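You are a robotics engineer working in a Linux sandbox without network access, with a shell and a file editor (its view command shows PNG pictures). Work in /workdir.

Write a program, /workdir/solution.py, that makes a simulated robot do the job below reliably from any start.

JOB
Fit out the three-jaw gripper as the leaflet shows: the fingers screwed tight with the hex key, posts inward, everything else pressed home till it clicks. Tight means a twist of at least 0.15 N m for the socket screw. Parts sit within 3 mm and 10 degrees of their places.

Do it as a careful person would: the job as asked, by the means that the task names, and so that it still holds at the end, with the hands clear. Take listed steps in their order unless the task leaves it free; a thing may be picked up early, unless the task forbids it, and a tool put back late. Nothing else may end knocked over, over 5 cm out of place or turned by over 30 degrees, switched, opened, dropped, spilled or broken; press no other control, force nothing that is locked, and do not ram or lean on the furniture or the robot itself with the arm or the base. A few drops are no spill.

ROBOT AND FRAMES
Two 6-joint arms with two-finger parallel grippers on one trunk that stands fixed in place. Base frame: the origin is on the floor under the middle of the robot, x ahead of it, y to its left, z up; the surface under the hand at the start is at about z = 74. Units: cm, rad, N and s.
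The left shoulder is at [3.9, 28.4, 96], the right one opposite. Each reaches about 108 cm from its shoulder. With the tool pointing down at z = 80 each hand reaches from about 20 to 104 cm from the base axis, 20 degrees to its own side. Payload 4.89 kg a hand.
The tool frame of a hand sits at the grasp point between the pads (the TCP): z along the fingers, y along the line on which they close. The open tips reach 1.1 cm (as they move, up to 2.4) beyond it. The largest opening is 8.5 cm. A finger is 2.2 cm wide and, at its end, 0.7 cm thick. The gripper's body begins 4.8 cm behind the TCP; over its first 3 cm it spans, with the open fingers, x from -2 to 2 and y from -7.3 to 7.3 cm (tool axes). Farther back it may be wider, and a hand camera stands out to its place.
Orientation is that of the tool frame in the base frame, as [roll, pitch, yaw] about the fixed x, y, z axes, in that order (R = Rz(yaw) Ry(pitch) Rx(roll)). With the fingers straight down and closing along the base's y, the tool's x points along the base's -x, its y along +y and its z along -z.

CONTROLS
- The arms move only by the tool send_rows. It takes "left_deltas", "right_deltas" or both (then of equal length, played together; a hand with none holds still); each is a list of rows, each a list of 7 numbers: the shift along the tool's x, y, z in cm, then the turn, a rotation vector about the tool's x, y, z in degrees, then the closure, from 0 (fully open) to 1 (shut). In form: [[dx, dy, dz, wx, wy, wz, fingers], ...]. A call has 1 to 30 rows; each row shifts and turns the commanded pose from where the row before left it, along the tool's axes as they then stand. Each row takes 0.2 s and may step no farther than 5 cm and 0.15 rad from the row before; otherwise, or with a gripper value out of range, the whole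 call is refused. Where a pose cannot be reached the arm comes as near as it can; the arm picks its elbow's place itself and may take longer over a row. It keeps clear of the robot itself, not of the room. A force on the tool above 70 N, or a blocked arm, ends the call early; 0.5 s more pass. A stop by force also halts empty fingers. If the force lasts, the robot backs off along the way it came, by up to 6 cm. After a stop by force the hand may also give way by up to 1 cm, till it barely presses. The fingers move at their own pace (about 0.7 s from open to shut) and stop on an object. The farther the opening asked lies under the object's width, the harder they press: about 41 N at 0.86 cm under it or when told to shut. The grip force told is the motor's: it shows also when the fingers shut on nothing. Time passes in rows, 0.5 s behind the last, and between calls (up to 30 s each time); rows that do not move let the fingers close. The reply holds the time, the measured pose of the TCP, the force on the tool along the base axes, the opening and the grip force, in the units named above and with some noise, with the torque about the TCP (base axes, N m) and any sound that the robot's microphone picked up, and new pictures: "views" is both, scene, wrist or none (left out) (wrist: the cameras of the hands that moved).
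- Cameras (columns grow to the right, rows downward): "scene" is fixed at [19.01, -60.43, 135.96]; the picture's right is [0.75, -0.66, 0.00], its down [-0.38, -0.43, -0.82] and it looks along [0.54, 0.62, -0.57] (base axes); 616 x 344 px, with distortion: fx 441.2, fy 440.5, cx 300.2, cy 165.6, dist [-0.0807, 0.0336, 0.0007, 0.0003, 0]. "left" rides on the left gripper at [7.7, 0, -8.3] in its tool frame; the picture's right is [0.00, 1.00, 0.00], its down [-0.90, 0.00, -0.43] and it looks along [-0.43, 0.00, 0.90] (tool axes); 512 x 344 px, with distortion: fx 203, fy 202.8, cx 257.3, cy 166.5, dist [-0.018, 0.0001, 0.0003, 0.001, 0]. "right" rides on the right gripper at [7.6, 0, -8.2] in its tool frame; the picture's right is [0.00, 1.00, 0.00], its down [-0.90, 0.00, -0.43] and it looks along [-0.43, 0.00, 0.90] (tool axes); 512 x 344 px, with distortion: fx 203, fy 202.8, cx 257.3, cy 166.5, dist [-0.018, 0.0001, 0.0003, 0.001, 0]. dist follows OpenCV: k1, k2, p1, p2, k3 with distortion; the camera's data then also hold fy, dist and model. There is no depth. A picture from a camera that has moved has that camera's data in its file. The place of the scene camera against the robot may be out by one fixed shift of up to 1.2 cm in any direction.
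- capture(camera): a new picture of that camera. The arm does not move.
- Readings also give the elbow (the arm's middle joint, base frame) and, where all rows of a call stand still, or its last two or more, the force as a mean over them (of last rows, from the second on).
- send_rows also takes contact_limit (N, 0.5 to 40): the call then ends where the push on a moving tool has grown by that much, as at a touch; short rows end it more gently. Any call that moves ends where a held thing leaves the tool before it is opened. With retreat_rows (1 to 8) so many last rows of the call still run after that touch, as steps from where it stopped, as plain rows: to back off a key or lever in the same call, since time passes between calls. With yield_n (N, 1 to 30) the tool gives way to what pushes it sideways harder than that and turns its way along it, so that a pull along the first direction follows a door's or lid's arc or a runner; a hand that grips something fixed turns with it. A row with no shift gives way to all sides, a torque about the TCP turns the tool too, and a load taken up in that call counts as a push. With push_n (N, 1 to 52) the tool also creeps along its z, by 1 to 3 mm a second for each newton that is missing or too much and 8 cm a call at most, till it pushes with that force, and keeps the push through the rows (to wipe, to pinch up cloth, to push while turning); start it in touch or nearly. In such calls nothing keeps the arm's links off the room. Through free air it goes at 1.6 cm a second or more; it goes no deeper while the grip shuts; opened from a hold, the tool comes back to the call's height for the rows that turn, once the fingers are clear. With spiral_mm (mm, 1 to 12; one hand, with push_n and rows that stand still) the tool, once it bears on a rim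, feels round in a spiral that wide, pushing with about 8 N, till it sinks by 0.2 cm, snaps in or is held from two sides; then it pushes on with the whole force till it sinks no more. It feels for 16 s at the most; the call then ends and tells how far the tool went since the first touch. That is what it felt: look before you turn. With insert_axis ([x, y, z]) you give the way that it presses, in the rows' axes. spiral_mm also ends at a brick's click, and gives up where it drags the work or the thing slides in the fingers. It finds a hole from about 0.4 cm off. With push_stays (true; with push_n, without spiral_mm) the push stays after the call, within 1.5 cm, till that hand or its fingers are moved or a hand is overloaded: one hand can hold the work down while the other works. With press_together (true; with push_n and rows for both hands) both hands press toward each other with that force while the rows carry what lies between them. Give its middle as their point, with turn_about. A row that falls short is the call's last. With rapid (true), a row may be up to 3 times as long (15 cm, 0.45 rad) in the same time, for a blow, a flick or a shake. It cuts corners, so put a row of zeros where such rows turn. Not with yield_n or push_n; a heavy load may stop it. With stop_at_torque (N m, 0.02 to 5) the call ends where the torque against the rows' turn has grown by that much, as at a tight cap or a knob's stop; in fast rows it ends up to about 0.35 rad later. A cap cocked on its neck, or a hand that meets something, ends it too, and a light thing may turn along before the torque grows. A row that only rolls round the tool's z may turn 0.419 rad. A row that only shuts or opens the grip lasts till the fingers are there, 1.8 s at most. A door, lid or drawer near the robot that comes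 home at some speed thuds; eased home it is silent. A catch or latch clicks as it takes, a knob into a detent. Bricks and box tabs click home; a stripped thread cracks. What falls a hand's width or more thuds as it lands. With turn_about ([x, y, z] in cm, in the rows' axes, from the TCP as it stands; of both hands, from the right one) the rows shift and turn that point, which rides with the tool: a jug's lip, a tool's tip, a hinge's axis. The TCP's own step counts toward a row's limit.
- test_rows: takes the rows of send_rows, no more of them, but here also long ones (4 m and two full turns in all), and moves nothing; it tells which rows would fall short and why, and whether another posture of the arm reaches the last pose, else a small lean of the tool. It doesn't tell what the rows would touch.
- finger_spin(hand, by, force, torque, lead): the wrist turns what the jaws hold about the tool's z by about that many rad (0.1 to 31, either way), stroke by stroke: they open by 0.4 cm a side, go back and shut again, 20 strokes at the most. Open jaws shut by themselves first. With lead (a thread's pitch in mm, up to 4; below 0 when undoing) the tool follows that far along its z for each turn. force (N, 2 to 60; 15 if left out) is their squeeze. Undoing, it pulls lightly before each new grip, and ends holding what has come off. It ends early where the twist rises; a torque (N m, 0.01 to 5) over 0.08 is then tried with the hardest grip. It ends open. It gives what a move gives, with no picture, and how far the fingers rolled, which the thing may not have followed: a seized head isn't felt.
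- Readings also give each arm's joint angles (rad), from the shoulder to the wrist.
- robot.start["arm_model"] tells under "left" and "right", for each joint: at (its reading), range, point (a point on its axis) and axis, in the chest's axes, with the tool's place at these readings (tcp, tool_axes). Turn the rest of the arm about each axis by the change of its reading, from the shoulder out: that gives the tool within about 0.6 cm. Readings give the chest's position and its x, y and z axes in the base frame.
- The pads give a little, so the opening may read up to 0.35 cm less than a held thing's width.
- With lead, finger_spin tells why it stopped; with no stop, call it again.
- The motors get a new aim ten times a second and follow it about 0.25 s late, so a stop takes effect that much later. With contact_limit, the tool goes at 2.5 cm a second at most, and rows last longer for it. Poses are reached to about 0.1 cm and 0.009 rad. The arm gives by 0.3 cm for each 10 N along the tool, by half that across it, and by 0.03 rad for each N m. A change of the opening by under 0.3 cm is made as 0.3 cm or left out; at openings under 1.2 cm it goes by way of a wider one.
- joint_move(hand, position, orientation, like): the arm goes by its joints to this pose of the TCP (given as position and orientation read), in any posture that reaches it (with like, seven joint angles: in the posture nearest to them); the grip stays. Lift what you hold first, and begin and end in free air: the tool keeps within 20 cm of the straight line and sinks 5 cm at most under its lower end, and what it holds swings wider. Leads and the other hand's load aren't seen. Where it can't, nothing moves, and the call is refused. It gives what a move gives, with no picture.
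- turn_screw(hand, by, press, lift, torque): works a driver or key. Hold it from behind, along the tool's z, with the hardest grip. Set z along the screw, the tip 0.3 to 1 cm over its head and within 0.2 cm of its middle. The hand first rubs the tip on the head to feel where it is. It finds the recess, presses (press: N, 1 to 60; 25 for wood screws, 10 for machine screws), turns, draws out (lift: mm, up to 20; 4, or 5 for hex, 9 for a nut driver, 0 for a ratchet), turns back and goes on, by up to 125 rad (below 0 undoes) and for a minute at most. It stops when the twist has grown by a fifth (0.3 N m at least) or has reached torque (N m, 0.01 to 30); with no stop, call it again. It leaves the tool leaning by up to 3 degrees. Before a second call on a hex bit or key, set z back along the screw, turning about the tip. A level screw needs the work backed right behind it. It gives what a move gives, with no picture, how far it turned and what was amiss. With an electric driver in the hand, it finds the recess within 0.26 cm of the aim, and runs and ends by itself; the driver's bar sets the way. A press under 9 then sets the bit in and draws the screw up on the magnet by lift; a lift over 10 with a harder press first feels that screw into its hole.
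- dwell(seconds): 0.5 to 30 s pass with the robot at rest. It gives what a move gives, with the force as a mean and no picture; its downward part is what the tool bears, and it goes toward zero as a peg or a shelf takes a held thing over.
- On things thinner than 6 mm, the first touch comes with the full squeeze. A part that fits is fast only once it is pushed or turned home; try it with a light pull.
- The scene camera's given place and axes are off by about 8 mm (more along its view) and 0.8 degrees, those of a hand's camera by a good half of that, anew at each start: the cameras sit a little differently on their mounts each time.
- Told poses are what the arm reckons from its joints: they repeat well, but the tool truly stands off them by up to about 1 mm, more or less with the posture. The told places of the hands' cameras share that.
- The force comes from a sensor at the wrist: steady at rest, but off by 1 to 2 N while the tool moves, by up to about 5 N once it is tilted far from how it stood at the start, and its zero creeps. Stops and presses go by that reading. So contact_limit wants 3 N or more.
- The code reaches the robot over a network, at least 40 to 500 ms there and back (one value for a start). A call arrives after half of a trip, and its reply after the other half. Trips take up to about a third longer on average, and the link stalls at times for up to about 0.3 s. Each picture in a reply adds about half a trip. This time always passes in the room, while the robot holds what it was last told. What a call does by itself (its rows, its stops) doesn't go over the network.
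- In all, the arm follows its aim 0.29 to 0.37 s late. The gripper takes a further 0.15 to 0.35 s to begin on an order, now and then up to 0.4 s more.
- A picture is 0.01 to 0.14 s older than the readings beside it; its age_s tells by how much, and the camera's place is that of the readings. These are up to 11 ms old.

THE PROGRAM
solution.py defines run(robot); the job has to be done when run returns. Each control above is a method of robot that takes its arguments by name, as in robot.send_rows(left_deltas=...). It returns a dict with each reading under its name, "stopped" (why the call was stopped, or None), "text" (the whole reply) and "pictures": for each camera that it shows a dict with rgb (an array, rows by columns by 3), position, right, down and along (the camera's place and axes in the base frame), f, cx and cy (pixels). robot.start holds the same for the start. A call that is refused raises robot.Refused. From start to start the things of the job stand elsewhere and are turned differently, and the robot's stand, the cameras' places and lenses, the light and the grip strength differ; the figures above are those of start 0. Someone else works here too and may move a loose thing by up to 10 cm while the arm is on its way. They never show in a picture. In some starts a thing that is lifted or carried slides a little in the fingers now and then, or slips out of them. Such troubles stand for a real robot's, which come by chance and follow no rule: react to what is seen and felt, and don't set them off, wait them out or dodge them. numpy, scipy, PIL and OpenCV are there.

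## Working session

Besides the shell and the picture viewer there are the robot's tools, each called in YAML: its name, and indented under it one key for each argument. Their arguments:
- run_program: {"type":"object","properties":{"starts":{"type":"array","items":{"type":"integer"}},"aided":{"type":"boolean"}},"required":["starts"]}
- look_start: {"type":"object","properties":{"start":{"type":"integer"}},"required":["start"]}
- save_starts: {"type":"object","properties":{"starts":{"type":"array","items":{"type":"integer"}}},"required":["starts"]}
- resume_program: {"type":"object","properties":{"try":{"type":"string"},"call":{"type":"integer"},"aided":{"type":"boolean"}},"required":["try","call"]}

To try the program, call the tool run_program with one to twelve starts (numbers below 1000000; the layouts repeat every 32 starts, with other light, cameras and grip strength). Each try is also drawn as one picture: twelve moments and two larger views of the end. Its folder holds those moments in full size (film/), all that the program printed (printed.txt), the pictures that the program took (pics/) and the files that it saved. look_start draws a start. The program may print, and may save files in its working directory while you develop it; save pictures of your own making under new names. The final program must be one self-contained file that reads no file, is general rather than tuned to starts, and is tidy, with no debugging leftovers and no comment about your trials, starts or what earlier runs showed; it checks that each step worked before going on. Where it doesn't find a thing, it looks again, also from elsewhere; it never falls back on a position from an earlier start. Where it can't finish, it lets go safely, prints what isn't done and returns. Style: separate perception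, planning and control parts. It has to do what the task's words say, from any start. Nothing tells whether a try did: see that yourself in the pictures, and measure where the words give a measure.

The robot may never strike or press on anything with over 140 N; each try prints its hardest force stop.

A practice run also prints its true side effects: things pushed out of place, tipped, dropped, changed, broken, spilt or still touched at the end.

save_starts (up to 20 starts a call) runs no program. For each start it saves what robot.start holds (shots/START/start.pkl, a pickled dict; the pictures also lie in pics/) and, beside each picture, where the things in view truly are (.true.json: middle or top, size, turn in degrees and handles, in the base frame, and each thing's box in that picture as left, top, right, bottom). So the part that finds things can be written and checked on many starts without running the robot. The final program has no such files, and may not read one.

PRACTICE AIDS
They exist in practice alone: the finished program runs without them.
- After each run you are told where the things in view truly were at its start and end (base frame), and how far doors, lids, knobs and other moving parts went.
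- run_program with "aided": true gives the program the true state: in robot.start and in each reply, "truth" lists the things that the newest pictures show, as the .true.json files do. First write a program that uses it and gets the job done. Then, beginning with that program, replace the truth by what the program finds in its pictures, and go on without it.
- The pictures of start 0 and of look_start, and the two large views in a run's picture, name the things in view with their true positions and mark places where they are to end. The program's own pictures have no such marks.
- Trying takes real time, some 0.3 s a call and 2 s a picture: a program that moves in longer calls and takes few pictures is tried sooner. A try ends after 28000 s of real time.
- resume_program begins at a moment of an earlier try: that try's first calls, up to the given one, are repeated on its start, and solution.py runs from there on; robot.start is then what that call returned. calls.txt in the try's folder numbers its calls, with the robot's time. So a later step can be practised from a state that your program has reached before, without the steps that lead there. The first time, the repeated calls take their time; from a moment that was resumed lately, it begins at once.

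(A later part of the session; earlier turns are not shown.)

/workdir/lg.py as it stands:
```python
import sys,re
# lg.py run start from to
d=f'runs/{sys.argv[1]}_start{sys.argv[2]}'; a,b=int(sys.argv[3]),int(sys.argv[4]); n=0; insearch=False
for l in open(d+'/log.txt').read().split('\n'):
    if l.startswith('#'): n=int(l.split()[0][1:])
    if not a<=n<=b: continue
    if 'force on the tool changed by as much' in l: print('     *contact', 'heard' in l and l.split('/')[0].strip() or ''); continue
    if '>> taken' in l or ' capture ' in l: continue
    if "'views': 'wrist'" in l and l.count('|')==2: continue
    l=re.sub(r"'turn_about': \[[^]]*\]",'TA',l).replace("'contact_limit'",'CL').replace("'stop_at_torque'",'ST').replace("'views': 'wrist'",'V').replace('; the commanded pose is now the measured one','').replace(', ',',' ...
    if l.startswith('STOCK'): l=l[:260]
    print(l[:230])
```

```bash
cd /workdir && python3 lg.py 023 16 395 550
```

```text
#395 t951.0 | r[1] [50.86,-30.92,84.24] lean[-0.1,0.1] yaw25.9 F[0.4,0.4,1.3] Tz0.02 g2.0/32.1 
#396 t952.5 | r[4] [50.87,-30.95,92.2] lean[-0.0,0.1] yaw25.9 F[0.4,0.6,-0.8] Tz-0.01 g2.0/31.5 
#397 t955.7 {V} | r[12] [60.07,-13.04,86.69] lean[0.0,0.2] yaw15.4 F[0.3,0.6,0.1] Tz0.01 g2.0/32.0 PIC73 
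#398 t960.4 {CL: 4} | r[30] [60.07,-13.05,83.73] lean[0.0,0.2] yaw15.4 F[0.5,0.0,1.0] Tz0.02 g2.0/31.9 
     *contact 
#399 t961.5 | r[2] [60.07,-13.07,86.72] lean[0.0,0.2] yaw15.4 F[0.7,-0.2,-1.2] Tz0.01 g2.0/31.8 
TIP [-0.1   0.04  9.78]
#400 t967.5 | r[26] [58.72,2.02,94.72] lean[-0.1,0.2] yaw194.3 F[0.8,0.4,0.2] Tz0.0 g2.0/31.6 
#401 t969.8 {CL: 4} | r[9] [58.72,2.01,93.77] lean[-0.1,0.1] yaw194.3 F[1.2,0.8,1.0] Tz0.03 g2.0/31.8 
     *contact 
#402 t975.7 {TA,push_n: 4,ST: 0.1} | r[26] [58.64,2.01,93.29] lean[0.4,0.2] yaw-113.9 F[0.5,1.1,2.9] Tz0.02 g2.0/32.4 
#403 t976.7 | r[1] [58.64,2.03,94.37] lean[-0.2,0.3] yaw-113.9 F[1.0,0.1,-0.5] Tz0.0 g2.0/32.1 
#404 t980.4 | r[15] [58.64,2.02,94.21] lean[0.2,0.0] yaw191.3 F[0.4,-0.4,0.4] Tz0.03 g2.0/31.3 
#405 t982.0 {CL: 4} | r[10] [58.61,2.01,93.8] lean[-0.1,0.1] yaw191.2 F[0.6,-0.2,1.0] Tz0.02 g2.0/32.0 
     *contact 
#406 t987.9 {TA,push_n: 4,ST: 0.1} | r[26] [58.54,2.04,93.67] lean[-0.3,-0.2] yaw-113.6 F[1.1,-2.3,3.6] Tz0.04 g2.0/32.3 
#407 t988.9 | r[1] [58.47,2.07,94.76] lean[0.1,-0.2] yaw-113.3 F[0.4,0.1,-0.3] Tz0.0 g2.0/31.7 
#408 t992.6 | r[15] [58.67,2.01,94.55] lean[0.2,0.2] yaw191.5 F[0.3,0.8,0.0] Tz0.01 g2.0/32.2 
#409 t995.0 {CL: 4} | r[12] [58.6,1.97,93.69] lean[0.1,0.1] yaw191.6 F[0.3,-0.2,1.0] Tz0.02 g2.0/31.6 
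     *contact 
#410 t1000.9 {TA,push_n: 4,ST: 0.1} | r[26] [58.51,2.0,93.57] lean[-0.1,-0.3] yaw-113.8 F[0.8,-0.8,3.6] Tz0.02 g2.0/31.9 
#411 t1001.9 | r[1] [58.54,2.12,94.66] lean[-0.0,0.2] yaw-113.5 F[0.5,0.1,-1.0] Tz-0.01 g2.0/31.8 
#412 t1005.6 | r[15] [58.61,1.99,94.52] lean[0.3,-0.5] yaw191.3 F[-0.1,0.2,-0.5] Tz0.01 g2.0/31.7 
#413 t1007.4 {CL: 4} | r[12] [58.58,2.03,93.97] lean[-0.3,-0.3] yaw191.4 F[0.1,0.2,-0.9] Tz0.02 g2.0/31.9 
     *contact 
#414 t1013.4 {TA,push_n: 4,ST: 0.1} | r[26] [58.55,2.08,93.59] lean[-0.5,-0.1] yaw-113.8 F[0.2,-1.3,2.7] Tz0.02 g2.0/32.0 
#415 t1014.3 | r[1] [58.5,2.08,94.63] lean[0.0,-0.2] yaw-113.4 F[0.3,0.3,-0.9] Tz0.0 g2.0/31.6 
#416 t1018.1 | r[15] [58.7,2.04,94.65] lean[-0.1,-0.0] yaw191.4 F[-0.2,0.7,-0.6] Tz0.02 g2.0/31.3 
#417 t1020.5 {CL: 4} | r[12] [58.62,2.03,93.5] lean[-0.2,0.1] yaw191.4 F[-0.2,0.4,0.8] Tz0.02 g2.0/31.9 
     *contact 
#418 t1026.4 {TA,push_n: 4,ST: 0.1} | r[26] [58.6,2.03,93.4] lean[-0.2,0.2] yaw-113.8 F[0.4,0.0,3.5] Tz0.04 g2.0/31.7 
#419 t1027.3 | r[1] [58.6,2.12,94.49] lean[-0.2,0.2] yaw-113.6 F[0.2,0.4,-0.7] Tz0.0 g2.0/31.7 
#420 t1031.1 | r[15] [58.7,2.01,94.29] lean[0.3,-0.0] yaw191.2 F[0.5,0.1,-0.6] Tz0.03 g2.0/31.8 
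#421 t1032.8 {CL: 4} | r[11] [58.71,2.01,93.86] lean[0.3,-0.0] yaw191.2 F[0.3,0.8,1.2] Tz0.04 g2.0/31.7 
     *contact 
#422 t1038.8 {TA,push_n: 4,ST: 0.1} | r[26] [58.61,2.06,93.32] lean[-0.3,0.3] yaw-113.3 F[0.1,-1.1,3.4] Tz0.04 g2.0/31.3 
#423 t1039.8 | r[1] [58.6,2.03,94.38] lean[0.2,0.2] yaw-113.5 F[0.2,0.6,-0.8] Tz-0.01 g2.0/32.0 
#424 t1043.5 | r[15] [58.57,2.02,94.36] lean[-0.0,-0.4] yaw191.6 F[0.1,0.4,-0.6] Tz0.0 g2.0/31.5 
#425 t1046.0 {CL: 4} | r[11] [58.56,2.01,93.3] lean[-0.0,-0.2] yaw192.0 F[0.0,0.6,0.9] Tz-0.01 g2.0/31.9 
     *contact 
#426 t1063.4 {push_n: 7,spiral_mm: 3} | r[4] [58.65,1.86,93.19] lean[0.6,-0.3] yaw191.1 F[-0.1,4.4,5.3] Tz0.01 g2.0/31.8 
      >> the right tool went since the first touch: [0.08,-0.14,-0.1]
#427 t1069.7 {TA,push_n: 4,ST: 0.1} | r[26] [58.5,1.91,93.09] lean[0.4,-0.4] yaw-113.0 F[-0.5,3.3,4.3] Tz0.02 g2.0/31.9 
#428 t1070.7 | r[1] [58.58,1.7,94.09] lean[-0.1,-0.3] yaw-113.0 F[0.6,0.8,-0.9] Tz0.04 g2.0/31.8 
#429 t1074.4 | r[15] [58.65,2.01,94.08] lean[-0.2,-0.2] yaw191.6 F[0.3,0.2,-0.2] Tz0.01 g2.0/32.1 
#430 t1076.3 {CL: 4} | r[10] [58.74,1.99,93.59] lean[-0.3,-0.2] yaw191.6 F[0.8,0.6,0.9] Tz0.0 g2.0/32.1 
     *contact 
#431 t1082.6 {TA,push_n: 4,ST: 0.1} | r[26] [58.59,2.02,93.11] lean[-0.4,0.1] yaw-113.4 F[-1.2,-0.9,1.2] Tz0.03 g2.0/32.3 
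#432 t1083.6 | r[1] [58.7,1.99,94.29] lean[0.1,0.2] yaw-113.5 F[0.6,0.1,-0.7] Tz-0.01 g2.0/31.4 
#433 t1087.3 | r[15] [58.74,1.97,94.19] lean[-0.0,-0.2] yaw191.3 F[-0.7,1.1,2.1] Tz0.03 g2.0/31.3 
#434 t1088.5 {CL: 4} | r[11] [58.75,1.96,94.2] lean[-0.0,-0.2] yaw191.3 F[0.2,0.7,0.8] Tz0.0 g2.0/31.8 
     *contact 
#435 t1094.0 {TA,push_n: 4,ST: 0.1} | r[26] [58.57,1.95,93.97] lean[-0.5,-0.4] yaw-73.1 F[0.6,1.1,-0.1] Tz0.01 g2.0/31.6 
      >> stopped in row 25 (right hand): the torque grew by the amount asked
#436 t1095.1 {TA} | r[2] [58.57,1.92,93.97] lean[-0.5,-0.2] yaw-75.5 F[0.3,0.8,-0.4] Tz0.01 g2.0/31.7 
#437 t1096.2 {TA} | r[2] [58.57,1.93,94.01] lean[-0.5,-0.2] yaw-78.3 F[0.9,0.8,-0.3] Tz0.0 g2.0/32.0 
#438 t1097.4 {TA} | r[2] [58.57,1.93,94.01] lean[-0.5,-0.2] yaw-81.3 F[0.9,0.8,0.4] Tz0.04 g2.0/32.0 
#439 t1098.5 {TA} | r[2] [58.57,1.94,94.01] lean[-0.6,-0.1] yaw-84.1 F[1.0,0.8,0.0] Tz0.29 g2.0/31.9 
#440 t1099.9 {TA} | r[3] [58.57,1.94,93.98] lean[-0.6,-0.3] yaw-78.6 F[0.5,0.7,-0.6] Tz0.03 g2.0/31.6 
#441 t1101.0 | r[2] [58.55,1.9,96.99] lean[-0.6,-0.2] yaw-78.6 F[0.5,0.5,-0.7] Tz-0.01 g2.0/31.8 
PRINT Trouble: the screw binds before it is home
===== recover
#442 t1102.2 | r[2] [58.49,1.96,99.99] lean[-0.6,-0.2] yaw-78.6 F[0.8,0.6,-1.1] Tz-0.01 g2.0/31.6 
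===== key back
#443 t1106.5 {V} | r[18] [60.1,-13.01,86.75] lean[-0.2,-0.1] yaw15.4 F[0.2,0.7,-0.3] Tz-0.01 g2.0/32.2 PIC74 
#444 t1109.8 {CL: 4} | r[30] [60.11,-13.02,84.8] lean[-0.2,0.1] yaw15.4 F[0.7,0.2,1.1] Tz0.05 g2.0/31.6 
     *contact 
#445 t1111.0 | r[2] [60.01,-12.98,87.79] lean[-0.2,0.1] yaw15.4 F[0.7,0.7,-0.8] Tz0.0 g2.0/32.1 
TIP [ 0.18 -0.02 10.85]
#446 t1113.8 {V} | r[10] [57.21,-27.86,96.19] lean[-0.2,0.2] yaw26.0 F[0.3,0.2,-0.4] Tz0.01 g2.0/31.5 PIC75 
#447 t1116.3 | r[5] [51.03,-30.89,90.41] lean[-0.2,0.2] yaw26.0 F[0.5,0.4,-0.3] Tz0.05 g2.0/32.0 
#448 t1121.4 {CL: 4} | r[21] [51.09,-30.85,85.3] lean[-0.2,0.2] yaw26.0 F[0.4,0.3,0.7] Tz0.02 g2.0/32.2 
     *contact 
#449 t1122.7 | r[1] [51.09,-30.85,85.3] lean[-0.2,0.2] yaw26.0 F[0.3,0.5,0.4] Tz0.02 g3.48/0.0 
#450 t1124.7 | r[6] [51.04,-30.83,93.28] lean[-0.2,0.2] yaw26.0 F[0.4,0.6,-0.3] Tz0.0 g3.48/0.1 
TRUE back key [ -1.7 -32.9   5.5] err [-0.26 -0.25  0.  ] yaw 26.0 tilt 3
#456 t1138.2 | r[10] [48.13,-46.04,101.99] lean[0.1,0.2] yaw0.1 F[0.0,1.2,0.2] Tz0.01 g8.51/0.1 
#457 t1142.2 {V} | l[16] [52.57,1.94,90.47] lean[0.3,0.0] yaw89.8 F[-1.0,1.2,-1.1] Tz0.04 g8.51/0.1 PIC81 
#458 t1144.3 {V} | l[7] [52.57,1.95,90.49] lean[0.2,-0.1] yaw-0.1 F[-0.6,-0.3,-1.2] Tz0.05 g8.51/0.1 PIC82 
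#459 t1146.5 {V} | l[7] [52.49,1.97,90.52] lean[-0.1,-0.2] yaw-90.1 F[0.0,0.9,-0.6] Tz0.02 g8.51/0.0 PIC83 
#460 t1148.7 {V} | l[7] [52.49,1.96,90.52] lean[-0.1,0.1] yaw-178.9 F[-0.5,0.3,-0.4] Tz0.06 g8.51/0.1 PIC84 
STOCK True [(key,0.5),(pad,0.58),(pad,0.58),(pad,0.55)]
===== tighten
#461 t1158.4 | l[24] [50.0,34.97,101.93] lean[0.1,-0.2] yaw-0.0 F[-0.6,0.2,-0.2] Tz0.03 g8.51/0.0 
#462 t1161.6 {V} | r[9] [51.01,-30.56,92.16] lean[0.1,-0.1] yaw27.7 F[0.4,0.8,0.4] Tz0.02 g3.55/0.0 PIC85 
TRUE sight same=True q=0.60 head=0 key [ -1.6 -32.7   5.5] err [-0.15 -0.    0.  ] yaw 26.0 tilt 3
#463 t1163.0 | r[2] [50.85,-30.71,89.13] lean[0.1,0.0] yaw26.2 F[0.6,0.8,0.8] Tz0.02 g3.55/0.0 
#464 t1166.7 {CL: 4} | r[15] [50.88,-30.7,84.23] lean[0.1,0.0] yaw26.2 F[0.5,0.3,0.5] Tz-0.01 g3.55/0.0 
#465 t1168.3 | r[1] [50.89,-30.74,84.23] lean[-0.1,0.0] yaw26.2 F[0.8,-1.1,0.2] Tz0.0 g2.0/32.1 
#466 t1169.8 | r[4] [50.88,-30.73,92.28] lean[0.1,0.1] yaw26.2 F[0.2,0.7,-0.9] Tz0.0 g2.0/31.8 
#467 t1173.0 {V} | r[12] [59.87,-12.97,86.74] lean[-0.0,-0.2] yaw15.6 F[0.7,1.4,0.1] Tz0.03 g2.0/32.0 PIC86 
#468 t1177.6 {CL: 4} | r[30] [59.92,-12.99,83.73] lean[-0.0,-0.2] yaw15.6 F[0.6,0.4,1.1] Tz0.02 g2.0/31.8 
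     *contact 
#469 t1178.7 | r[2] [59.91,-12.99,86.73] lean[0.2,0.2] yaw15.6 F[0.4,0.9,-0.6] Tz0.02 g2.0/32.2 
TIP [ 0.1  -0.1   9.78]
#470 t1184.7 | r[26] [58.37,1.86,94.74] lean[0.1,0.1] yaw194.5 F[0.2,1.1,-0.2] Tz0.04 g2.0/32.1 
#471 t1187.2 {CL: 4} | r[9] [58.44,1.82,93.22] lean[0.1,0.1] yaw194.4 F[0.3,0.6,0.2] Tz0.04 g2.0/31.6 
#472 t1190.9 {TA,push_n: 4,ST: 0.1} | r[26] [58.51,2.12,92.9] lean[-0.4,-0.4] yaw32.8 F[0.2,0.8,-0.5] Tz0.01 g2.0/31.7 
      >> stopped in row 16 (right hand): the torque grew by the amount asked
#473 t1192.0 {TA} | r[2] [58.53,2.13,92.97] lean[-0.5,-0.4] yaw30.2 F[0.8,0.5,0.0] Tz0.02 g2.0/32.4 
#474 t1193.2 {TA} | r[2] [58.54,2.13,92.96] lean[-0.5,-0.4] yaw27.2 F[0.5,1.0,-0.1] Tz0.02 g2.0/31.5 
#475 t1194.5 {TA} | r[2] [58.54,2.13,92.96] lean[-0.6,-0.5] yaw24.6 F[0.9,0.2,0.2] Tz0.53 g2.0/32.1 
#476 t1195.9 {TA} | r[3] [58.54,2.13,92.94] lean[-0.6,-0.5] yaw30.0 F[0.6,0.8,-0.3] Tz-0.01 g2.0/31.0 
#477 t1197.0 | r[2] [58.44,2.13,95.92] lean[-0.6,-0.5] yaw30.0 F[0.5,0.6,-1.0] Tz0.02 g2.0/31.2 
TRUE tight screw [6.1 0.  8.7] err [-0.01 -0.01  0.8 ] yaw -116.0 tilt 0
===== tighten
#479 t1199.9 {V} | r[10] [60.04,-13.06,86.69] lean[0.3,-0.0] yaw15.6 F[0.4,0.5,0.1] Tz0.0 g2.0/31.4 PIC88 
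#480 t1204.4 {CL: 4} | r[30] [60.03,-13.01,83.71] lean[0.3,0.1] yaw15.6 F[0.1,0.9,0.6] Tz0.01 g2.0/32.1 
     *contact 
#481 t1205.6 | r[2] [60.0,-13.0,86.71] lean[0.3,0.1] yaw15.6 F[0.1,0.8,-0.7] Tz0.0 g2.0/30.9 
TIP [ 0.1  -0.05  9.76]
#482 t1211.7 | r[27] [49.42,7.16,94.81] lean[0.1,0.2] yaw202.9 F[0.2,1.0,0.6] Tz0.01 g2.0/31.9 
#483 t1214.1 {CL: 4} | r[9] [49.43,7.17,93.75] lean[0.1,0.2] yaw202.9 F[0.1,1.1,1.2] Tz0.01 g2.0/31.4 
     *contact 
#484 t1220.1 {TA,push_n: 4,ST: 0.1} | r[26] [49.44,7.14,93.35] lean[0.2,0.0] yaw-105.5 F[-0.3,1.0,3.2] Tz0.02 g2.0/32.3 
#485 t1221.0 | r[1] [49.42,7.08,94.48] lean[0.2,-0.1] yaw-105.3 F[0.2,1.2,-0.6] Tz0.0 g2.0/31.7 
#486 t1224.8 | r[15] [49.4,7.19,94.3] lean[-0.1,0.2] yaw199.6 F[0.7,0.4,-0.4] Tz0.03 g2.0/31.7 
#487 t1227.1 {CL: 4} | r[10] [49.4,7.2,93.31] lean[-0.1,0.2] yaw199.6 F[0.6,1.1,0.9] Tz0.02 g2.0/31.5 
     *contact 
#488 t1233.2 {TA,push_n: 4,ST: 0.1} | r[26] [49.47,7.15,93.17] lean[0.1,0.2] yaw-105.2 F[0.6,2.3,2.6] Tz0.03 g2.0/32.0 
#489 t1234.2 | r[1] [49.45,7.17,94.25] lean[-0.3,0.2] yaw-105.2 F[0.3,0.8,-0.9] Tz0.02 g2.0/32.1 
#490 t1237.9 | r[15] [49.31,7.22,94.14] lean[-0.3,-0.2] yaw199.8 F[0.4,0.4,-0.2] Tz0.0 g2.0/31.9 
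#491 t1239.0 {CL: 4} | r[10] [49.3,7.2,94.01] lean[-0.3,-0.2] yaw199.8 F[0.4,1.0,0.4] Tz0.02 g2.0/31.8 
     *contact 
#492 t1245.0 {TA,push_n: 4,ST: 0.1} | r[26] [49.48,7.09,93.93] lean[-0.0,-0.1] yaw-105.1 F[0.5,1.2,2.8] Tz0.02 g2.0/31.5 
#493 t1245.9 | r[1] [49.42,7.1,94.99] lean[-0.0,-0.1] yaw-105.2 F[0.1,1.0,-1.0] Tz0.0 g2.0/31.5 
#494 t1249.7 | r[15] [49.3,7.15,94.96] lean[-0.2,-0.1] yaw199.8 F[0.2,0.7,-0.9] Tz0.0 g2.0/31.0 
#495 t1252.1 {CL: 4} | r[15] [49.33,7.18,93.95] lean[-0.2,-0.1] yaw199.7 F[-0.1,0.8,1.2] Tz0.02 g2.0/31.7 
     *contact 
#496 t1258.2 {TA,push_n: 4,ST: 0.1} | r[26] [49.41,7.22,93.86] lean[-0.2,-0.2] yaw-105.5 F[1.2,1.2,2.4] Tz0.02 g2.0/32.2 
#497 t1259.1 | r[1] [49.38,7.19,94.9] lean[-0.2,0.0] yaw-105.2 F[0.5,1.0,-0.8] Tz0.01 g2.0/31.8 
#498 t1262.9 | r[15] [49.31,7.24,94.91] lean[-0.2,-0.1] yaw199.5 F[0.1,1.0,-0.5] Tz0.02 g2.0/31.3 
#499 t1265.3 {CL: 4} | r[15] [49.34,7.19,93.88] lean[-0.2,-0.1] yaw199.4 F[0.2,1.1,1.0] Tz0.01 g2.0/32.5 
     *contact 
#500 t1271.2 {TA,push_n: 4,ST: 0.1} | r[26] [49.45,7.21,93.78] lean[-0.2,-0.0] yaw-105.3 F[0.7,0.2,5.0] Tz0.04 g2.0/32.5 
#501 t1272.2 | r[1] [49.39,7.16,94.77] lean[-0.2,-0.0] yaw-105.0 F[0.3,1.2,-0.7] Tz0.0 g2.0/32.0 
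#502 t1275.9 | r[15] [49.29,7.07,94.87] lean[0.2,0.1] yaw199.9 F[0.6,1.0,-0.9] Tz0.02 g2.0/31.4 
#503 t1277.9 {CL: 4} | r[14] [49.33,7.11,94.15] lean[0.2,0.1] yaw199.9 F[0.5,0.9,0.9] Tz0.04 g2.0/31.5 
     *contact 
#504 t1283.8 {TA,push_n: 4,ST: 0.1} | r[26] [49.44,7.13,93.6] lean[0.6,0.1] yaw-105.0 F[1.0,2.5,3.4] Tz0.05 g2.0/31.9 
#505 t1284.8 | r[1] [49.41,7.08,94.61] lean[0.2,0.2] yaw-104.8 F[0.2,1.5,-0.7] Tz0.02 g2.0/31.4 
#506 t1288.6 | r[15] [49.35,7.2,94.6] lean[-0.5,0.1] yaw200.1 F[0.4,1.0,-0.5] Tz0.02 g2.0/32.1 
#507 t1291.1 {CL: 4} | r[13] [49.35,7.16,93.58] lean[0.4,-0.4] yaw200.2 F[1.2,2.3,1.0] Tz0.03 g2.0/31.7 
     *contact 
#508 t1308.4 {push_n: 7,spiral_mm: 3} | r[4] [49.47,7.26,93.49] lean[-0.1,0.7] yaw199.4 F[-3.6,0.2,7.9] Tz0.05 g2.0/31.9 
      >> the right tool went since the first touch: [0.15,0.08,-0.09]
#509 t1314.4 {TA,push_n: 4,ST: 0.1} | r[26] [49.62,7.21,93.38] lean[-0.4,1.0] yaw-104.7 F[-3.4,-0.7,3.9] Tz0.04 g2.0/31.7 
#510 t1315.3 | r[1] [49.65,7.26,94.5] lean[-0.1,-0.1] yaw-105.3 F[0.5,0.9,-0.9] Tz0.02 g2.0/31.5 
#511 t1319.2 | r[15] [49.44,7.31,94.31] lean[-0.2,0.1] yaw199.9 F[0.7,0.8,-0.4] Tz0.03 g2.0/31.9 
#512 t1320.8 {CL: 4} | r[12] [49.42,7.34,93.86] lean[-0.2,0.1] yaw200.0 F[-0.3,0.8,0.8] Tz0.04 g2.0/31.5 
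     *contact 
#513 t1326.8 {TA,push_n: 4,ST: 0.1} | r[26] [49.48,7.18,93.35] lean[-0.2,0.3] yaw-104.9 F[-0.4,-0.6,2.5] Tz0.03 g2.0/32.1 
#514 t1327.7 | r[1] [49.56,7.25,94.45] lean[-0.2,0.3] yaw-104.9 F[0.2,1.0,-1.2] Tz0.02 g2.0/31.4 
#515 t1331.5 | r[15] [49.38,7.26,94.3] lean[0.1,-0.2] yaw199.9 F[0.8,0.7,-0.5] Tz0.04 g2.0/31.9 
#516 t1333.3 {CL: 4} | r[11] [49.35,7.21,93.64] lean[-0.2,-0.1] yaw199.8 F[0.4,-0.4,-0.8] Tz0.02 g2.0/32.1 
     *contact 
#517 t1337.8 {TA,push_n: 4,ST: 0.1} | r[26] [49.54,7.31,93.44] lean[-0.2,0.0] yaw-11.2 F[0.0,1.0,-0.9] Tz0.03 g2.0/31.9 
      >> stopped in row 20 (right hand): the torque grew by the amount asked
#518 t1339.0 {TA} | r[2] [49.54,7.31,93.43] lean[-0.2,0.0] yaw-13.4 F[0.5,0.9,-0.5] Tz0.01 g2.0/31.8 
#519 t1340.1 {TA} | r[2] [49.54,7.31,93.47] lean[-0.3,0.1] yaw-16.3 F[0.1,0.9,-0.4] Tz0.0 g2.0/32.1 
#520 t1341.3 {TA} | r[2] [49.54,7.3,93.45] lean[-0.3,0.1] yaw-19.4 F[0.4,0.7,-0.5] Tz0.02 g2.0/32.1 
#521 t1342.6 {TA} | r[2] [49.53,7.29,93.45] lean[-0.2,0.1] yaw-22.1 F[-0.9,0.4,-0.2] Tz0.32 g2.0/31.4 
#522 t1344.0 {TA} | r[3] [49.59,7.28,93.53] lean[-0.2,0.4] yaw-16.4 F[0.5,0.9,-0.8] Tz0.02 g2.0/31.4 
#523 t1345.1 | r[2] [49.59,7.28,96.51] lean[-0.2,0.4] yaw-16.4 F[0.4,1.3,-1.7] Tz0.0 g2.0/31.4 
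PRINT Trouble: the screw binds before it is home
===== recover
#524 t1346.3 | r[2] [49.6,7.3,99.46] lean[-0.2,0.4] yaw-16.4 F[0.4,1.2,-1.1] Tz-0.01 g2.0/31.6 
===== key back
#525 t1349.4 {V} | r[12] [60.0,-13.06,86.71] lean[-0.1,-0.0] yaw15.2 F[0.1,0.8,-0.4] Tz0.01 g2.0/31.5 PIC89 
#526 t1353.4 {CL: 4} | r[30] [60.0,-13.01,84.35] lean[-0.1,-0.0] yaw15.2 F[0.5,0.9,1.1] Tz0.03 g2.0/32.1 
     *contact 
#527 t1354.6 | r[2] [59.99,-13.01,87.32] lean[-0.1,-0.0] yaw15.2 F[0.5,1.1,-1.2] Tz0.03 g2.0/32.1 
TIP [ 0.14 -0.05 10.4 ]
#528 t1357.3 {V} | r[10] [57.14,-27.64,96.26] lean[-0.1,-0.2] yaw25.8 F[0.2,1.2,-0.4] Tz0.01 g2.0/31.3 PIC90 
#529 t1360.1 | r[6] [50.98,-30.56,89.91] lean[-0.1,-0.2] yaw25.8 F[0.4,1.2,-0.5] Tz0.02 g2.0/31.8 
#530 t1363.6 {CL: 4} | r[21] [50.99,-30.7,86.66] lean[-0.3,-0.2] yaw25.8 F[0.7,-0.5,-1.7] Tz0.01 g2.0/32.1 
     *contact 
#531 t1365.2 {push_n: 6} | r[4] [51.01,-30.65,85.93] lean[-0.8,-0.1] yaw25.8 F[-0.3,-2.2,1.0] Tz0.02 g2.0/31.7 
PRINT Trouble: the key did not go into its holder
===== recover
#532 t1366.3 | r[2] [51.02,-30.53,88.91] lean[-0.2,-0.1] yaw25.8 F[0.5,1.2,-1.3] Tz0.0 g2.0/32.2 
===== key back
#533 t1369.7 {V} | r[13] [60.0,-12.98,86.74] lean[0.1,-0.1] yaw15.7 F[0.1,1.3,-0.6] Tz0.02 g2.0/32.2 PIC91 
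#534 t1373.7 {CL: 4} | r[30] [60.02,-12.98,84.33] lean[0.1,-0.1] yaw15.7 F[0.2,1.1,0.8] Tz0.02 g2.0/32.1 
     *contact 
#535 t1374.9 | r[2] [60.01,-13.0,87.35] lean[0.1,-0.1] yaw15.7 F[0.4,1.2,-1.2] Tz0.01 g2.0/31.6 
TIP [ 0.16 -0.04 10.38]
#536 t1377.6 {V} | r[10] [57.19,-27.63,96.15] lean[-0.1,-0.0] yaw26.1 F[0.5,0.8,-0.6] Tz0.02 g2.0/31.7 PIC92 
#537 t1380.5 | r[6] [51.14,-30.62,89.85] lean[-0.0,-0.1] yaw26.1 F[0.0,0.9,-0.7] Tz0.01 g2.0/31.3 
#538 t1382.5 {CL: 4} | r[21] [51.1,-30.67,88.65] lean[-0.1,-0.0] yaw26.1 F[0.0,0.6,-0.8] Tz0.02 g2.0/32.3 
     *contact 
#539 t1384.1 {push_n: 6} | r[4] [51.11,-30.61,88.12] lean[-0.6,0.0] yaw26.1 F[-0.3,-1.7,0.4] Tz0.01 g2.0/31.8 
PRINT Trouble: the key did not go into its holder
===== recover
#540 t1385.2 | r[2] [51.08,-30.62,91.12] lean[-0.0,-0.0] yaw26.1 F[0.3,1.0,-1.5] Tz0.01 g2.0/31.4 
===== key back
#541 t1388.4 {V} | r[12] [60.08,-13.03,86.82] lean[0.3,-0.0] yaw15.5 F[0.5,0.9,-0.8] Tz0.04 g2.0/32.3 PIC93 
#542 t1392.3 {CL: 4} | r[30] [60.04,-13.03,84.36] lean[0.3,-0.0] yaw15.5 F[0.6,1.1,0.4] Tz0.04 g2.0/31.6 
     *contact 
#543 t1393.4 | r[2] [60.04,-13.04,87.3] lean[0.3,-0.0] yaw15.5 F[0.6,0.9,-1.8] Tz0.01 g2.0/31.8 
TIP [ 0.12 -0.04 10.41]
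#544 t1395.7 {V} | r[10] [57.22,-27.65,96.17] lean[0.0,0.0] yaw26.0 F[0.2,0.8,-0.2] Tz0.04 g0.0/25.9 PIC94 
      >> heard: thud,thud / stopped in row 9 (right hand): the held thing left the tool
PRINT Trouble: a move was stopped (stopped in row 9 (right hand): the held thing left the tool)
===== recover
#545 t1396.9 | r[2] [57.19,-27.65,99.15] lean[-0.0,-0.1] yaw26.0 F[0.4,0.9,-1.0] Tz0.0 g0.0/26.0 
#550 t1411.1 | r[10] [47.99,-46.01,102.04] lean[-0.0,-0.1] yaw0.0 F[0.1,1.4,-0.4] Tz0.02 g8.51/0.0 
```

```bash
cd /workdir && python3 lg.py 023 0 136 215
```

```text
#136 t369.2 {V} | l[7] [72.47,-3.0,90.52] lean[0.1,0.1] yaw0.0 F[-0.8,-0.4,-0.2] Tz0.01 g8.51/0.2 PIC45 
#137 t371.3 {V} | l[7] [72.47,-3.0,90.5] lean[0.1,0.0] yaw-90.1 F[-0.3,0.0,0.0] Tz0.02 g8.51/0.1 PIC46 
#138 t373.4 {V} | l[7] [72.47,-3.0,90.5] lean[0.1,0.0] yaw-179.1 F[-0.4,-0.1,0.0] Tz0.01 g8.51/0.1 PIC47 
STOCK True [(key,0.53),(pad,0.6),(pus,0.57),(pad,0.56),(pad,0.56),(fin,0.47),(fin,0.43),(fin,0.42),(pin,0.42),(pin,0.37),(pin,0.34),(scr,0.35),(scr,0.35),(scr,0.29)]
===== pusher
#139 t387.4 {V} | l[28] [67.26,12.67,84.52] lean[0.1,1.9] yaw-3.4 F[-0.2,-0.2,-0.5] Tz0.02 g3.95/0.0 PIC48 
TRUE sight same=True q=0.57 head=-4 pusher [-4.5 15.7  1.2] err [-0.12  0.08  0.  ] yaw 86.0 tilt 90
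#140 t388.7 | l[2] [66.9,12.75,81.55] lean[-0.1,0.2] yaw-4.4 F[-0.3,-0.1,-0.2] Tz0.02 g3.95/0.0 
#141 t392.4 {CL: 4} | l[15] [66.92,12.82,76.57] lean[-0.1,0.2] yaw-4.4 F[-0.6,0.3,-0.1] Tz0.02 g3.91/0.0 
#142 t393.6 | l[1] [66.93,12.82,76.58] lean[-0.1,0.2] yaw-4.4 F[-0.5,0.0,0.0] Tz0.03 g2.36/40.5 
#143 t395.1 | l[4] [66.88,12.79,84.48] lean[-0.1,0.1] yaw-4.4 F[-0.4,-0.3,-0.8] Tz0.01 g0.0/29.5 
      >> stopped in row 4 (left hand): the held thing left the tool
PRINT Trouble: a move was stopped (stopped in row 4 (left hand): the held thing left the tool)
===== recover
#144 t396.1 | l[2] [66.89,12.8,87.46] lean[-0.1,0.2] yaw-4.4 F[-0.3,-0.3,-0.7] Tz0.01 g0.0/29.3 
#149 t409.2 | r[10] [47.99,-46.05,102.0] lean[0.1,0.0] yaw0.1 F[-0.7,0.8,0.2] Tz0.0 g8.51/0.0 
#150 t413.1 {V} | l[16] [72.49,-2.96,90.5] lean[0.0,0.3] yaw90.0 F[-0.4,-0.5,0.5] Tz0.01 g8.47/0.0 PIC53 
#151 t415.1 {V} | l[7] [72.48,-2.97,90.51] lean[-0.1,0.1] yaw0.1 F[-1.3,0.2,0.2] Tz0.01 g8.47/0.0 PIC54 
#152 t417.2 {V} | l[7] [72.48,-2.97,90.51] lean[0.1,0.2] yaw-89.9 F[-0.3,-0.5,-0.4] Tz0.02 g8.47/0.1 PIC55 
#153 t419.4 {V} | l[7] [72.5,-2.96,90.5] lean[0.0,0.3] yaw-178.8 F[-0.5,-0.1,-0.6] Tz0.01 g8.47/0.1 PIC56 
STOCK True [(key,0.52),(pad,0.6),(pad,0.57),(pad,0.55),(pus,0.4),(fin,0.48),(fin,0.45),(fin,0.43),(pin,0.41),(pin,0.36),(pin,0.35),(scr,0.35),(scr,0.34),(scr,0.3)]
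===== pusher
#154 t431.1 {V} | l[16] [67.25,11.54,85.85] lean[6.3,-9.2] yaw-101.5 F[0.2,0.1,-0.1] Tz0.01 g3.95/0.1 PIC57 
TRUE sight same=False q=0.42 head=101 pusher [-3.7 13.7  1.2] err [ 0.04 -0.55 -0.5 ] yaw 85.0 tilt 180
#155 t434.3 {V} | l[12] [68.97,9.69,84.5] lean[-0.1,0.3] yaw-79.2 F[0.4,-0.3,-0.3] Tz0.01 g3.95/0.1 PIC58 
TRUE sight same=True q=0.45 head=103 pusher [-3.7 13.7  1.2] err [ 0.07 -0.62 -0.5 ] yaw 85.0 tilt 180
#156 t435.6 | l[2] [68.99,9.59,81.52] lean[-0.1,0.3] yaw-77.0 F[-0.1,-0.6,-0.1] Tz0.01 g3.95/0.0 
#157 t439.3 {CL: 4} | l[15] [68.99,9.61,76.5] lean[-0.1,0.3] yaw-77.0 F[-0.6,-0.2,-0.3] Tz0.03 g3.95/0.0 
#158 t440.9 | l[1] [68.99,9.61,76.5] lean[-0.1,0.3] yaw-77.0 F[0.0,-0.5,0.1] Tz0.03 g0.0/32.7 
#159 t442.3 | l[1] [68.99,9.61,76.51] lean[-0.1,0.3] yaw-77.0 F[0.0,-0.2,-0.1] Tz0.02 g4.01/0.1 
#160 t443.4 | l[2] [68.96,9.63,84.54] lean[-0.0,0.2] yaw-77.0 F[0.0,0.0,-0.7] Tz0.0 g4.01/0.0 
PRINT Trouble: the fingers did not close on the pusher
===== recover
#161 t444.4 | l[2] [69.01,9.65,87.56] lean[-0.0,0.2] yaw-77.0 F[-0.4,-0.2,-1.0] Tz-0.01 g4.01/0.2 
#166 t458.7 | r[10] [48.04,-46.01,102.09] lean[-0.2,0.2] yaw0.2 F[-0.3,0.5,0.2] Tz0.01 g8.51/0.1 
#167 t462.6 {V} | l[16] [72.52,-3.02,90.49] lean[-0.2,0.3] yaw90.0 F[-0.4,0.0,-0.3] Tz0.01 g8.51/0.1 PIC63 
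#168 t464.6 {V} | l[7] [72.53,-3.01,90.53] lean[0.1,0.3] yaw-0.0 F[0.3,-0.6,0.4] Tz0.0 g8.51/0.0 PIC64 
#169 t466.8 {V} | l[7] [72.52,-3.0,90.53] lean[-0.1,0.2] yaw-89.9 F[-0.8,-0.5,-0.1] Tz-0.01 g8.51/0.1 PIC65 
#170 t468.9 {V} | l[7] [72.53,-3.0,90.54] lean[0.2,0.2] yaw-178.8 F[-0.3,0.1,0.0] Tz-0.01 g8.51/0.1 PIC66 
STOCK True [(key,0.52),(pad,0.59),(pad,0.58),(pad,0.57),(pus,0.41),(fin,0.48),(fin,0.44),(fin,0.43),(pin,0.41),(pin,0.36),(pin,0.35),(scr,0.35),(scr,0.34),(scr,0.3)]
===== pusher
#171 t480.9 {V} | l[17] [67.08,12.39,85.78] lean[5.5,-8.3] yaw-94.1 F[-0.4,0.5,-0.1] Tz-0.03 g4.05/0.1 PIC67 
TRUE sight same=True q=0.40 head=-85 pusher [-4.  15.1  1.2] err [-0.01  0.2  -0.5 ] yaw 89.0 tilt 180
#172 t486.6 {V} | l[21] [68.5,12.1,84.41] lean[-0.0,0.3] yaw5.1 F[-0.6,0.0,0.1] Tz0.0 g4.45/0.0 PIC68 
TRUE sight same=True q=0.38 head=-94 pusher [-3.9 15.3  1.2] err [ 0.06  0.4  -0.5 ] yaw 89.0 tilt 180
#173 t488.3 | l[3] [67.86,12.33,81.46] lean[-0.0,0.3] yaw-3.5 F[-0.5,0.0,-0.3] Tz-0.01 g5.04/0.2 
#174 t492.0 {CL: 4} | l[15] [67.87,12.34,76.52] lean[-0.0,0.3] yaw-3.5 F[0.3,-0.2,0.6] Tz0.0 g5.04/0.0 
#175 t493.5 | l[1] [67.86,12.3,76.52] lean[0.0,0.2] yaw-3.4 F[-0.4,-0.6,2.4] Tz0.0 g2.39/40.0 
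#176 t495.0 | l[4] [67.75,12.34,84.4] lean[0.1,0.3] yaw-3.4 F[-0.1,-0.5,-1.8] Tz-0.01 g2.39/40.7 
#177 t497.5 | l[11] [53.83,6.29,86.14] lean[-0.1,0.2] yaw-23.2 F[-0.8,0.9,-0.2] Tz0.02 g0.0/33.2 
      >> heard: thud / stopped in row 10 (left hand): the held thing left the tool
PRINT Trouble: a move was stopped (stopped in row 10 (left hand): the held thing left the tool)
===== recover
#178 t498.5 | l[2] [53.8,6.32,89.1] lean[-0.2,0.1] yaw-23.2 F[-0.5,0.3,-0.6] Tz0.0 g0.0/33.0 
#183 t511.9 | r[10] [47.96,-46.05,101.89] lean[0.3,-0.3] yaw0.1 F[-0.1,0.4,-0.4] Tz-0.02 g8.51/0.1 
#184 t515.7 {V} | l[16] [72.55,-2.93,90.43] lean[-0.1,0.4] yaw90.2 F[0.3,0.3,-0.6] Tz0.0 g8.47/0.1 PIC73 
#185 t517.8 {V} | l[7] [72.59,-2.95,90.48] lean[-0.1,0.2] yaw0.3 F[-1.0,0.1,-0.5] Tz0.0 g8.47/0.1 PIC74 
#186 t519.9 {V} | l[7] [72.52,-3.0,90.5] lean[0.1,0.2] yaw-89.5 F[-0.4,-0.6,-0.5] Tz0.0 g8.47/0.0 PIC75 
#187 t522.0 {V} | l[7] [72.52,-2.98,90.48] lean[-0.2,-0.0] yaw-179.2 F[0.0,0.0,-0.5] Tz0.0 g8.47/0.0 PIC76 
STOCK True [(key,0.52),(pad,0.59),(pad,0.58),(pad,0.57),(pus,0.39),(fin,0.49),(fin,0.44),(fin,0.43),(pin,0.43),(pin,0.36),(pin,0.34),(scr,0.35),(scr,0.33),(scr,0.3)]
===== pusher
#188 t533.0 {V} | l[16] [56.71,8.52,84.39] lean[0.0,0.1] yaw-97.0 F[-0.1,0.1,-0.2] Tz-0.01 g3.91/0.0 PIC77 
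TRUE sight same=True q=0.46 head=-99 pusher [-16.   10.2   1.2] err [ 0.03  0.19 -0.5 ] yaw 77.0 tilt 180
#189 t534.3 | l[2] [56.67,8.27,81.47] lean[0.0,0.1] yaw-99.3 F[-1.0,-0.3,-0.6] Tz0.0 g3.91/0.0 
#190 t537.9 {CL: 4} | l[15] [56.66,8.28,76.57] lean[0.0,0.1] yaw-99.3 F[-0.5,-0.5,0.3] Tz0.0 g3.91/0.0 
#191 t539.2 | l[1] [56.66,8.26,76.48] lean[-0.1,0.1] yaw-99.3 F[-0.4,-0.3,0.1] Tz0.01 g2.32/40.8 
#192 t540.7 | l[4] [56.6,8.3,84.51] lean[0.0,0.1] yaw-99.3 F[-0.2,0.7,-1.7] Tz-0.01 g2.32/40.7 
#193 t543.8 | l[12] [56.46,2.96,89.98] lean[-45.3,-0.1] yaw-89.9 F[1.0,0.3,-0.6] Tz-0.1 g2.32/41.2 
#194 t546.6 | r[11] [56.39,-2.4,93.6] lean[45.1,-0.1] yaw0.1 F[-0.1,-0.5,-1.9] Tz-0.01 g4.24/0.1 
#195 t549.0 {CL: 5} | r[7] [56.45,-0.75,91.84] lean[45.2,-0.2] yaw-0.0 F[-0.2,0.5,-2.2] Tz0.0 g4.24/0.2 
     *contact 
#196 t550.5 | r[1] [56.5,-0.94,91.93] lean[45.0,-0.3] yaw0.0 F[0.0,-2.8,0.7] Tz-0.04 g2.2/40.6 
#197 t551.7 | l[1] [56.49,2.93,89.84] lean[-45.4,-0.0] yaw-89.9 F[1.4,1.1,0.5] Tz-0.13 g3.88/0.0 
#198 t556.4 | l[20] [50.01,35.15,101.72] lean[-0.5,0.0] yaw-0.1 F[-0.6,-0.4,0.6] Tz-0.02 g3.88/0.1 
#199 t557.6 | l[3] [50.01,35.0,102.03] lean[0.3,0.0] yaw0.3 F[-0.4,0.0,-0.2] Tz-0.02 g3.88/0.1 
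HELD pusher (array([0.06,0.55,0.45]),131)
#201 t560.6 | r[11] [72.51,-3.02,86.87] lean[0.1,-0.2] yaw14.9 F[0.3,0.6,-0.1] Tz0.02 g2.2/41.2 
#202 t563.0 {CL: 4} | r[13] [72.53,-3.06,85.71] lean[0.1,-0.2] yaw14.9 F[0.7,0.5,0.9] Tz0.02 g2.2/41.0 
     *contact 
#203 t574.2 {push_n: 14,spiral_mm: 4} | r[4] [72.16,-3.87,85.72] lean[0.1,-0.7] yaw15.8 F[3.3,-1.4,7.6] Tz-0.01 g2.2/40.4 
      >> the right tool went since the first touch: [-0.38,-0.82,0.01]
#204 t575.5 | r[3] [72.0,-3.81,89.38] lean[-0.0,-0.1] yaw15.8 F[-0.3,0.7,-0.8] Tz0.0 g2.2/40.5 
PRINT Trouble: the pusher did not go in
===== recover
#205 t576.5 | r[2] [72.0,-3.82,92.34] lean[-0.0,-0.0] yaw15.8 F[-0.1,-0.2,-0.7] Tz-0.02 g2.2/40.8 
#206 t579.8 | r[13] [54.55,5.53,79.56] lean[-24.3,37.6] yaw32.8 F[-2.1,0.8,1.7] Tz0.18 g2.2/40.8 
#207 t582.7 {CL: 4} | r[11] [54.57,5.58,77.43] lean[-24.4,37.7] yaw32.9 F[-2.0,1.2,2.5] Tz0.23 g2.2/40.8 
     *contact 
#208 t583.5 | r[1] [54.59,5.59,77.51] lean[-24.3,37.6] yaw32.8 F[-2.1,1.0,1.3] Tz0.2 g2.2/40.8 
#209 t584.8 | r[1] [54.58,5.59,77.52] lean[-24.3,37.6] yaw32.8 F[-1.7,1.1,2.0] Tz0.19 g3.44/0.0 
#210 t585.9 | r[2] [54.51,5.53,85.5] lean[-24.2,37.5] yaw32.8 F[-1.3,0.9,1.9] Tz0.15 g3.44/0.0 
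#211 t589.5 | r[15] [48.14,-46.03,101.89] lean[0.2,-0.1] yaw0.2 F[-0.3,0.5,-0.2] Tz0.01 g3.44/0.1 
LEFT [mount pusher 1,mount pin 1,mount pin 2,mount pin 3,mount finger 1,mount finger 2,mount finger 3,mount screw 1,mount screw 2,mount screw 3,tighten screw 1,tighten screw 2,tighten screw 3,put the key back,mount pad 1,mount pad
real 724.9716627597809 cpu 65.299224751
```

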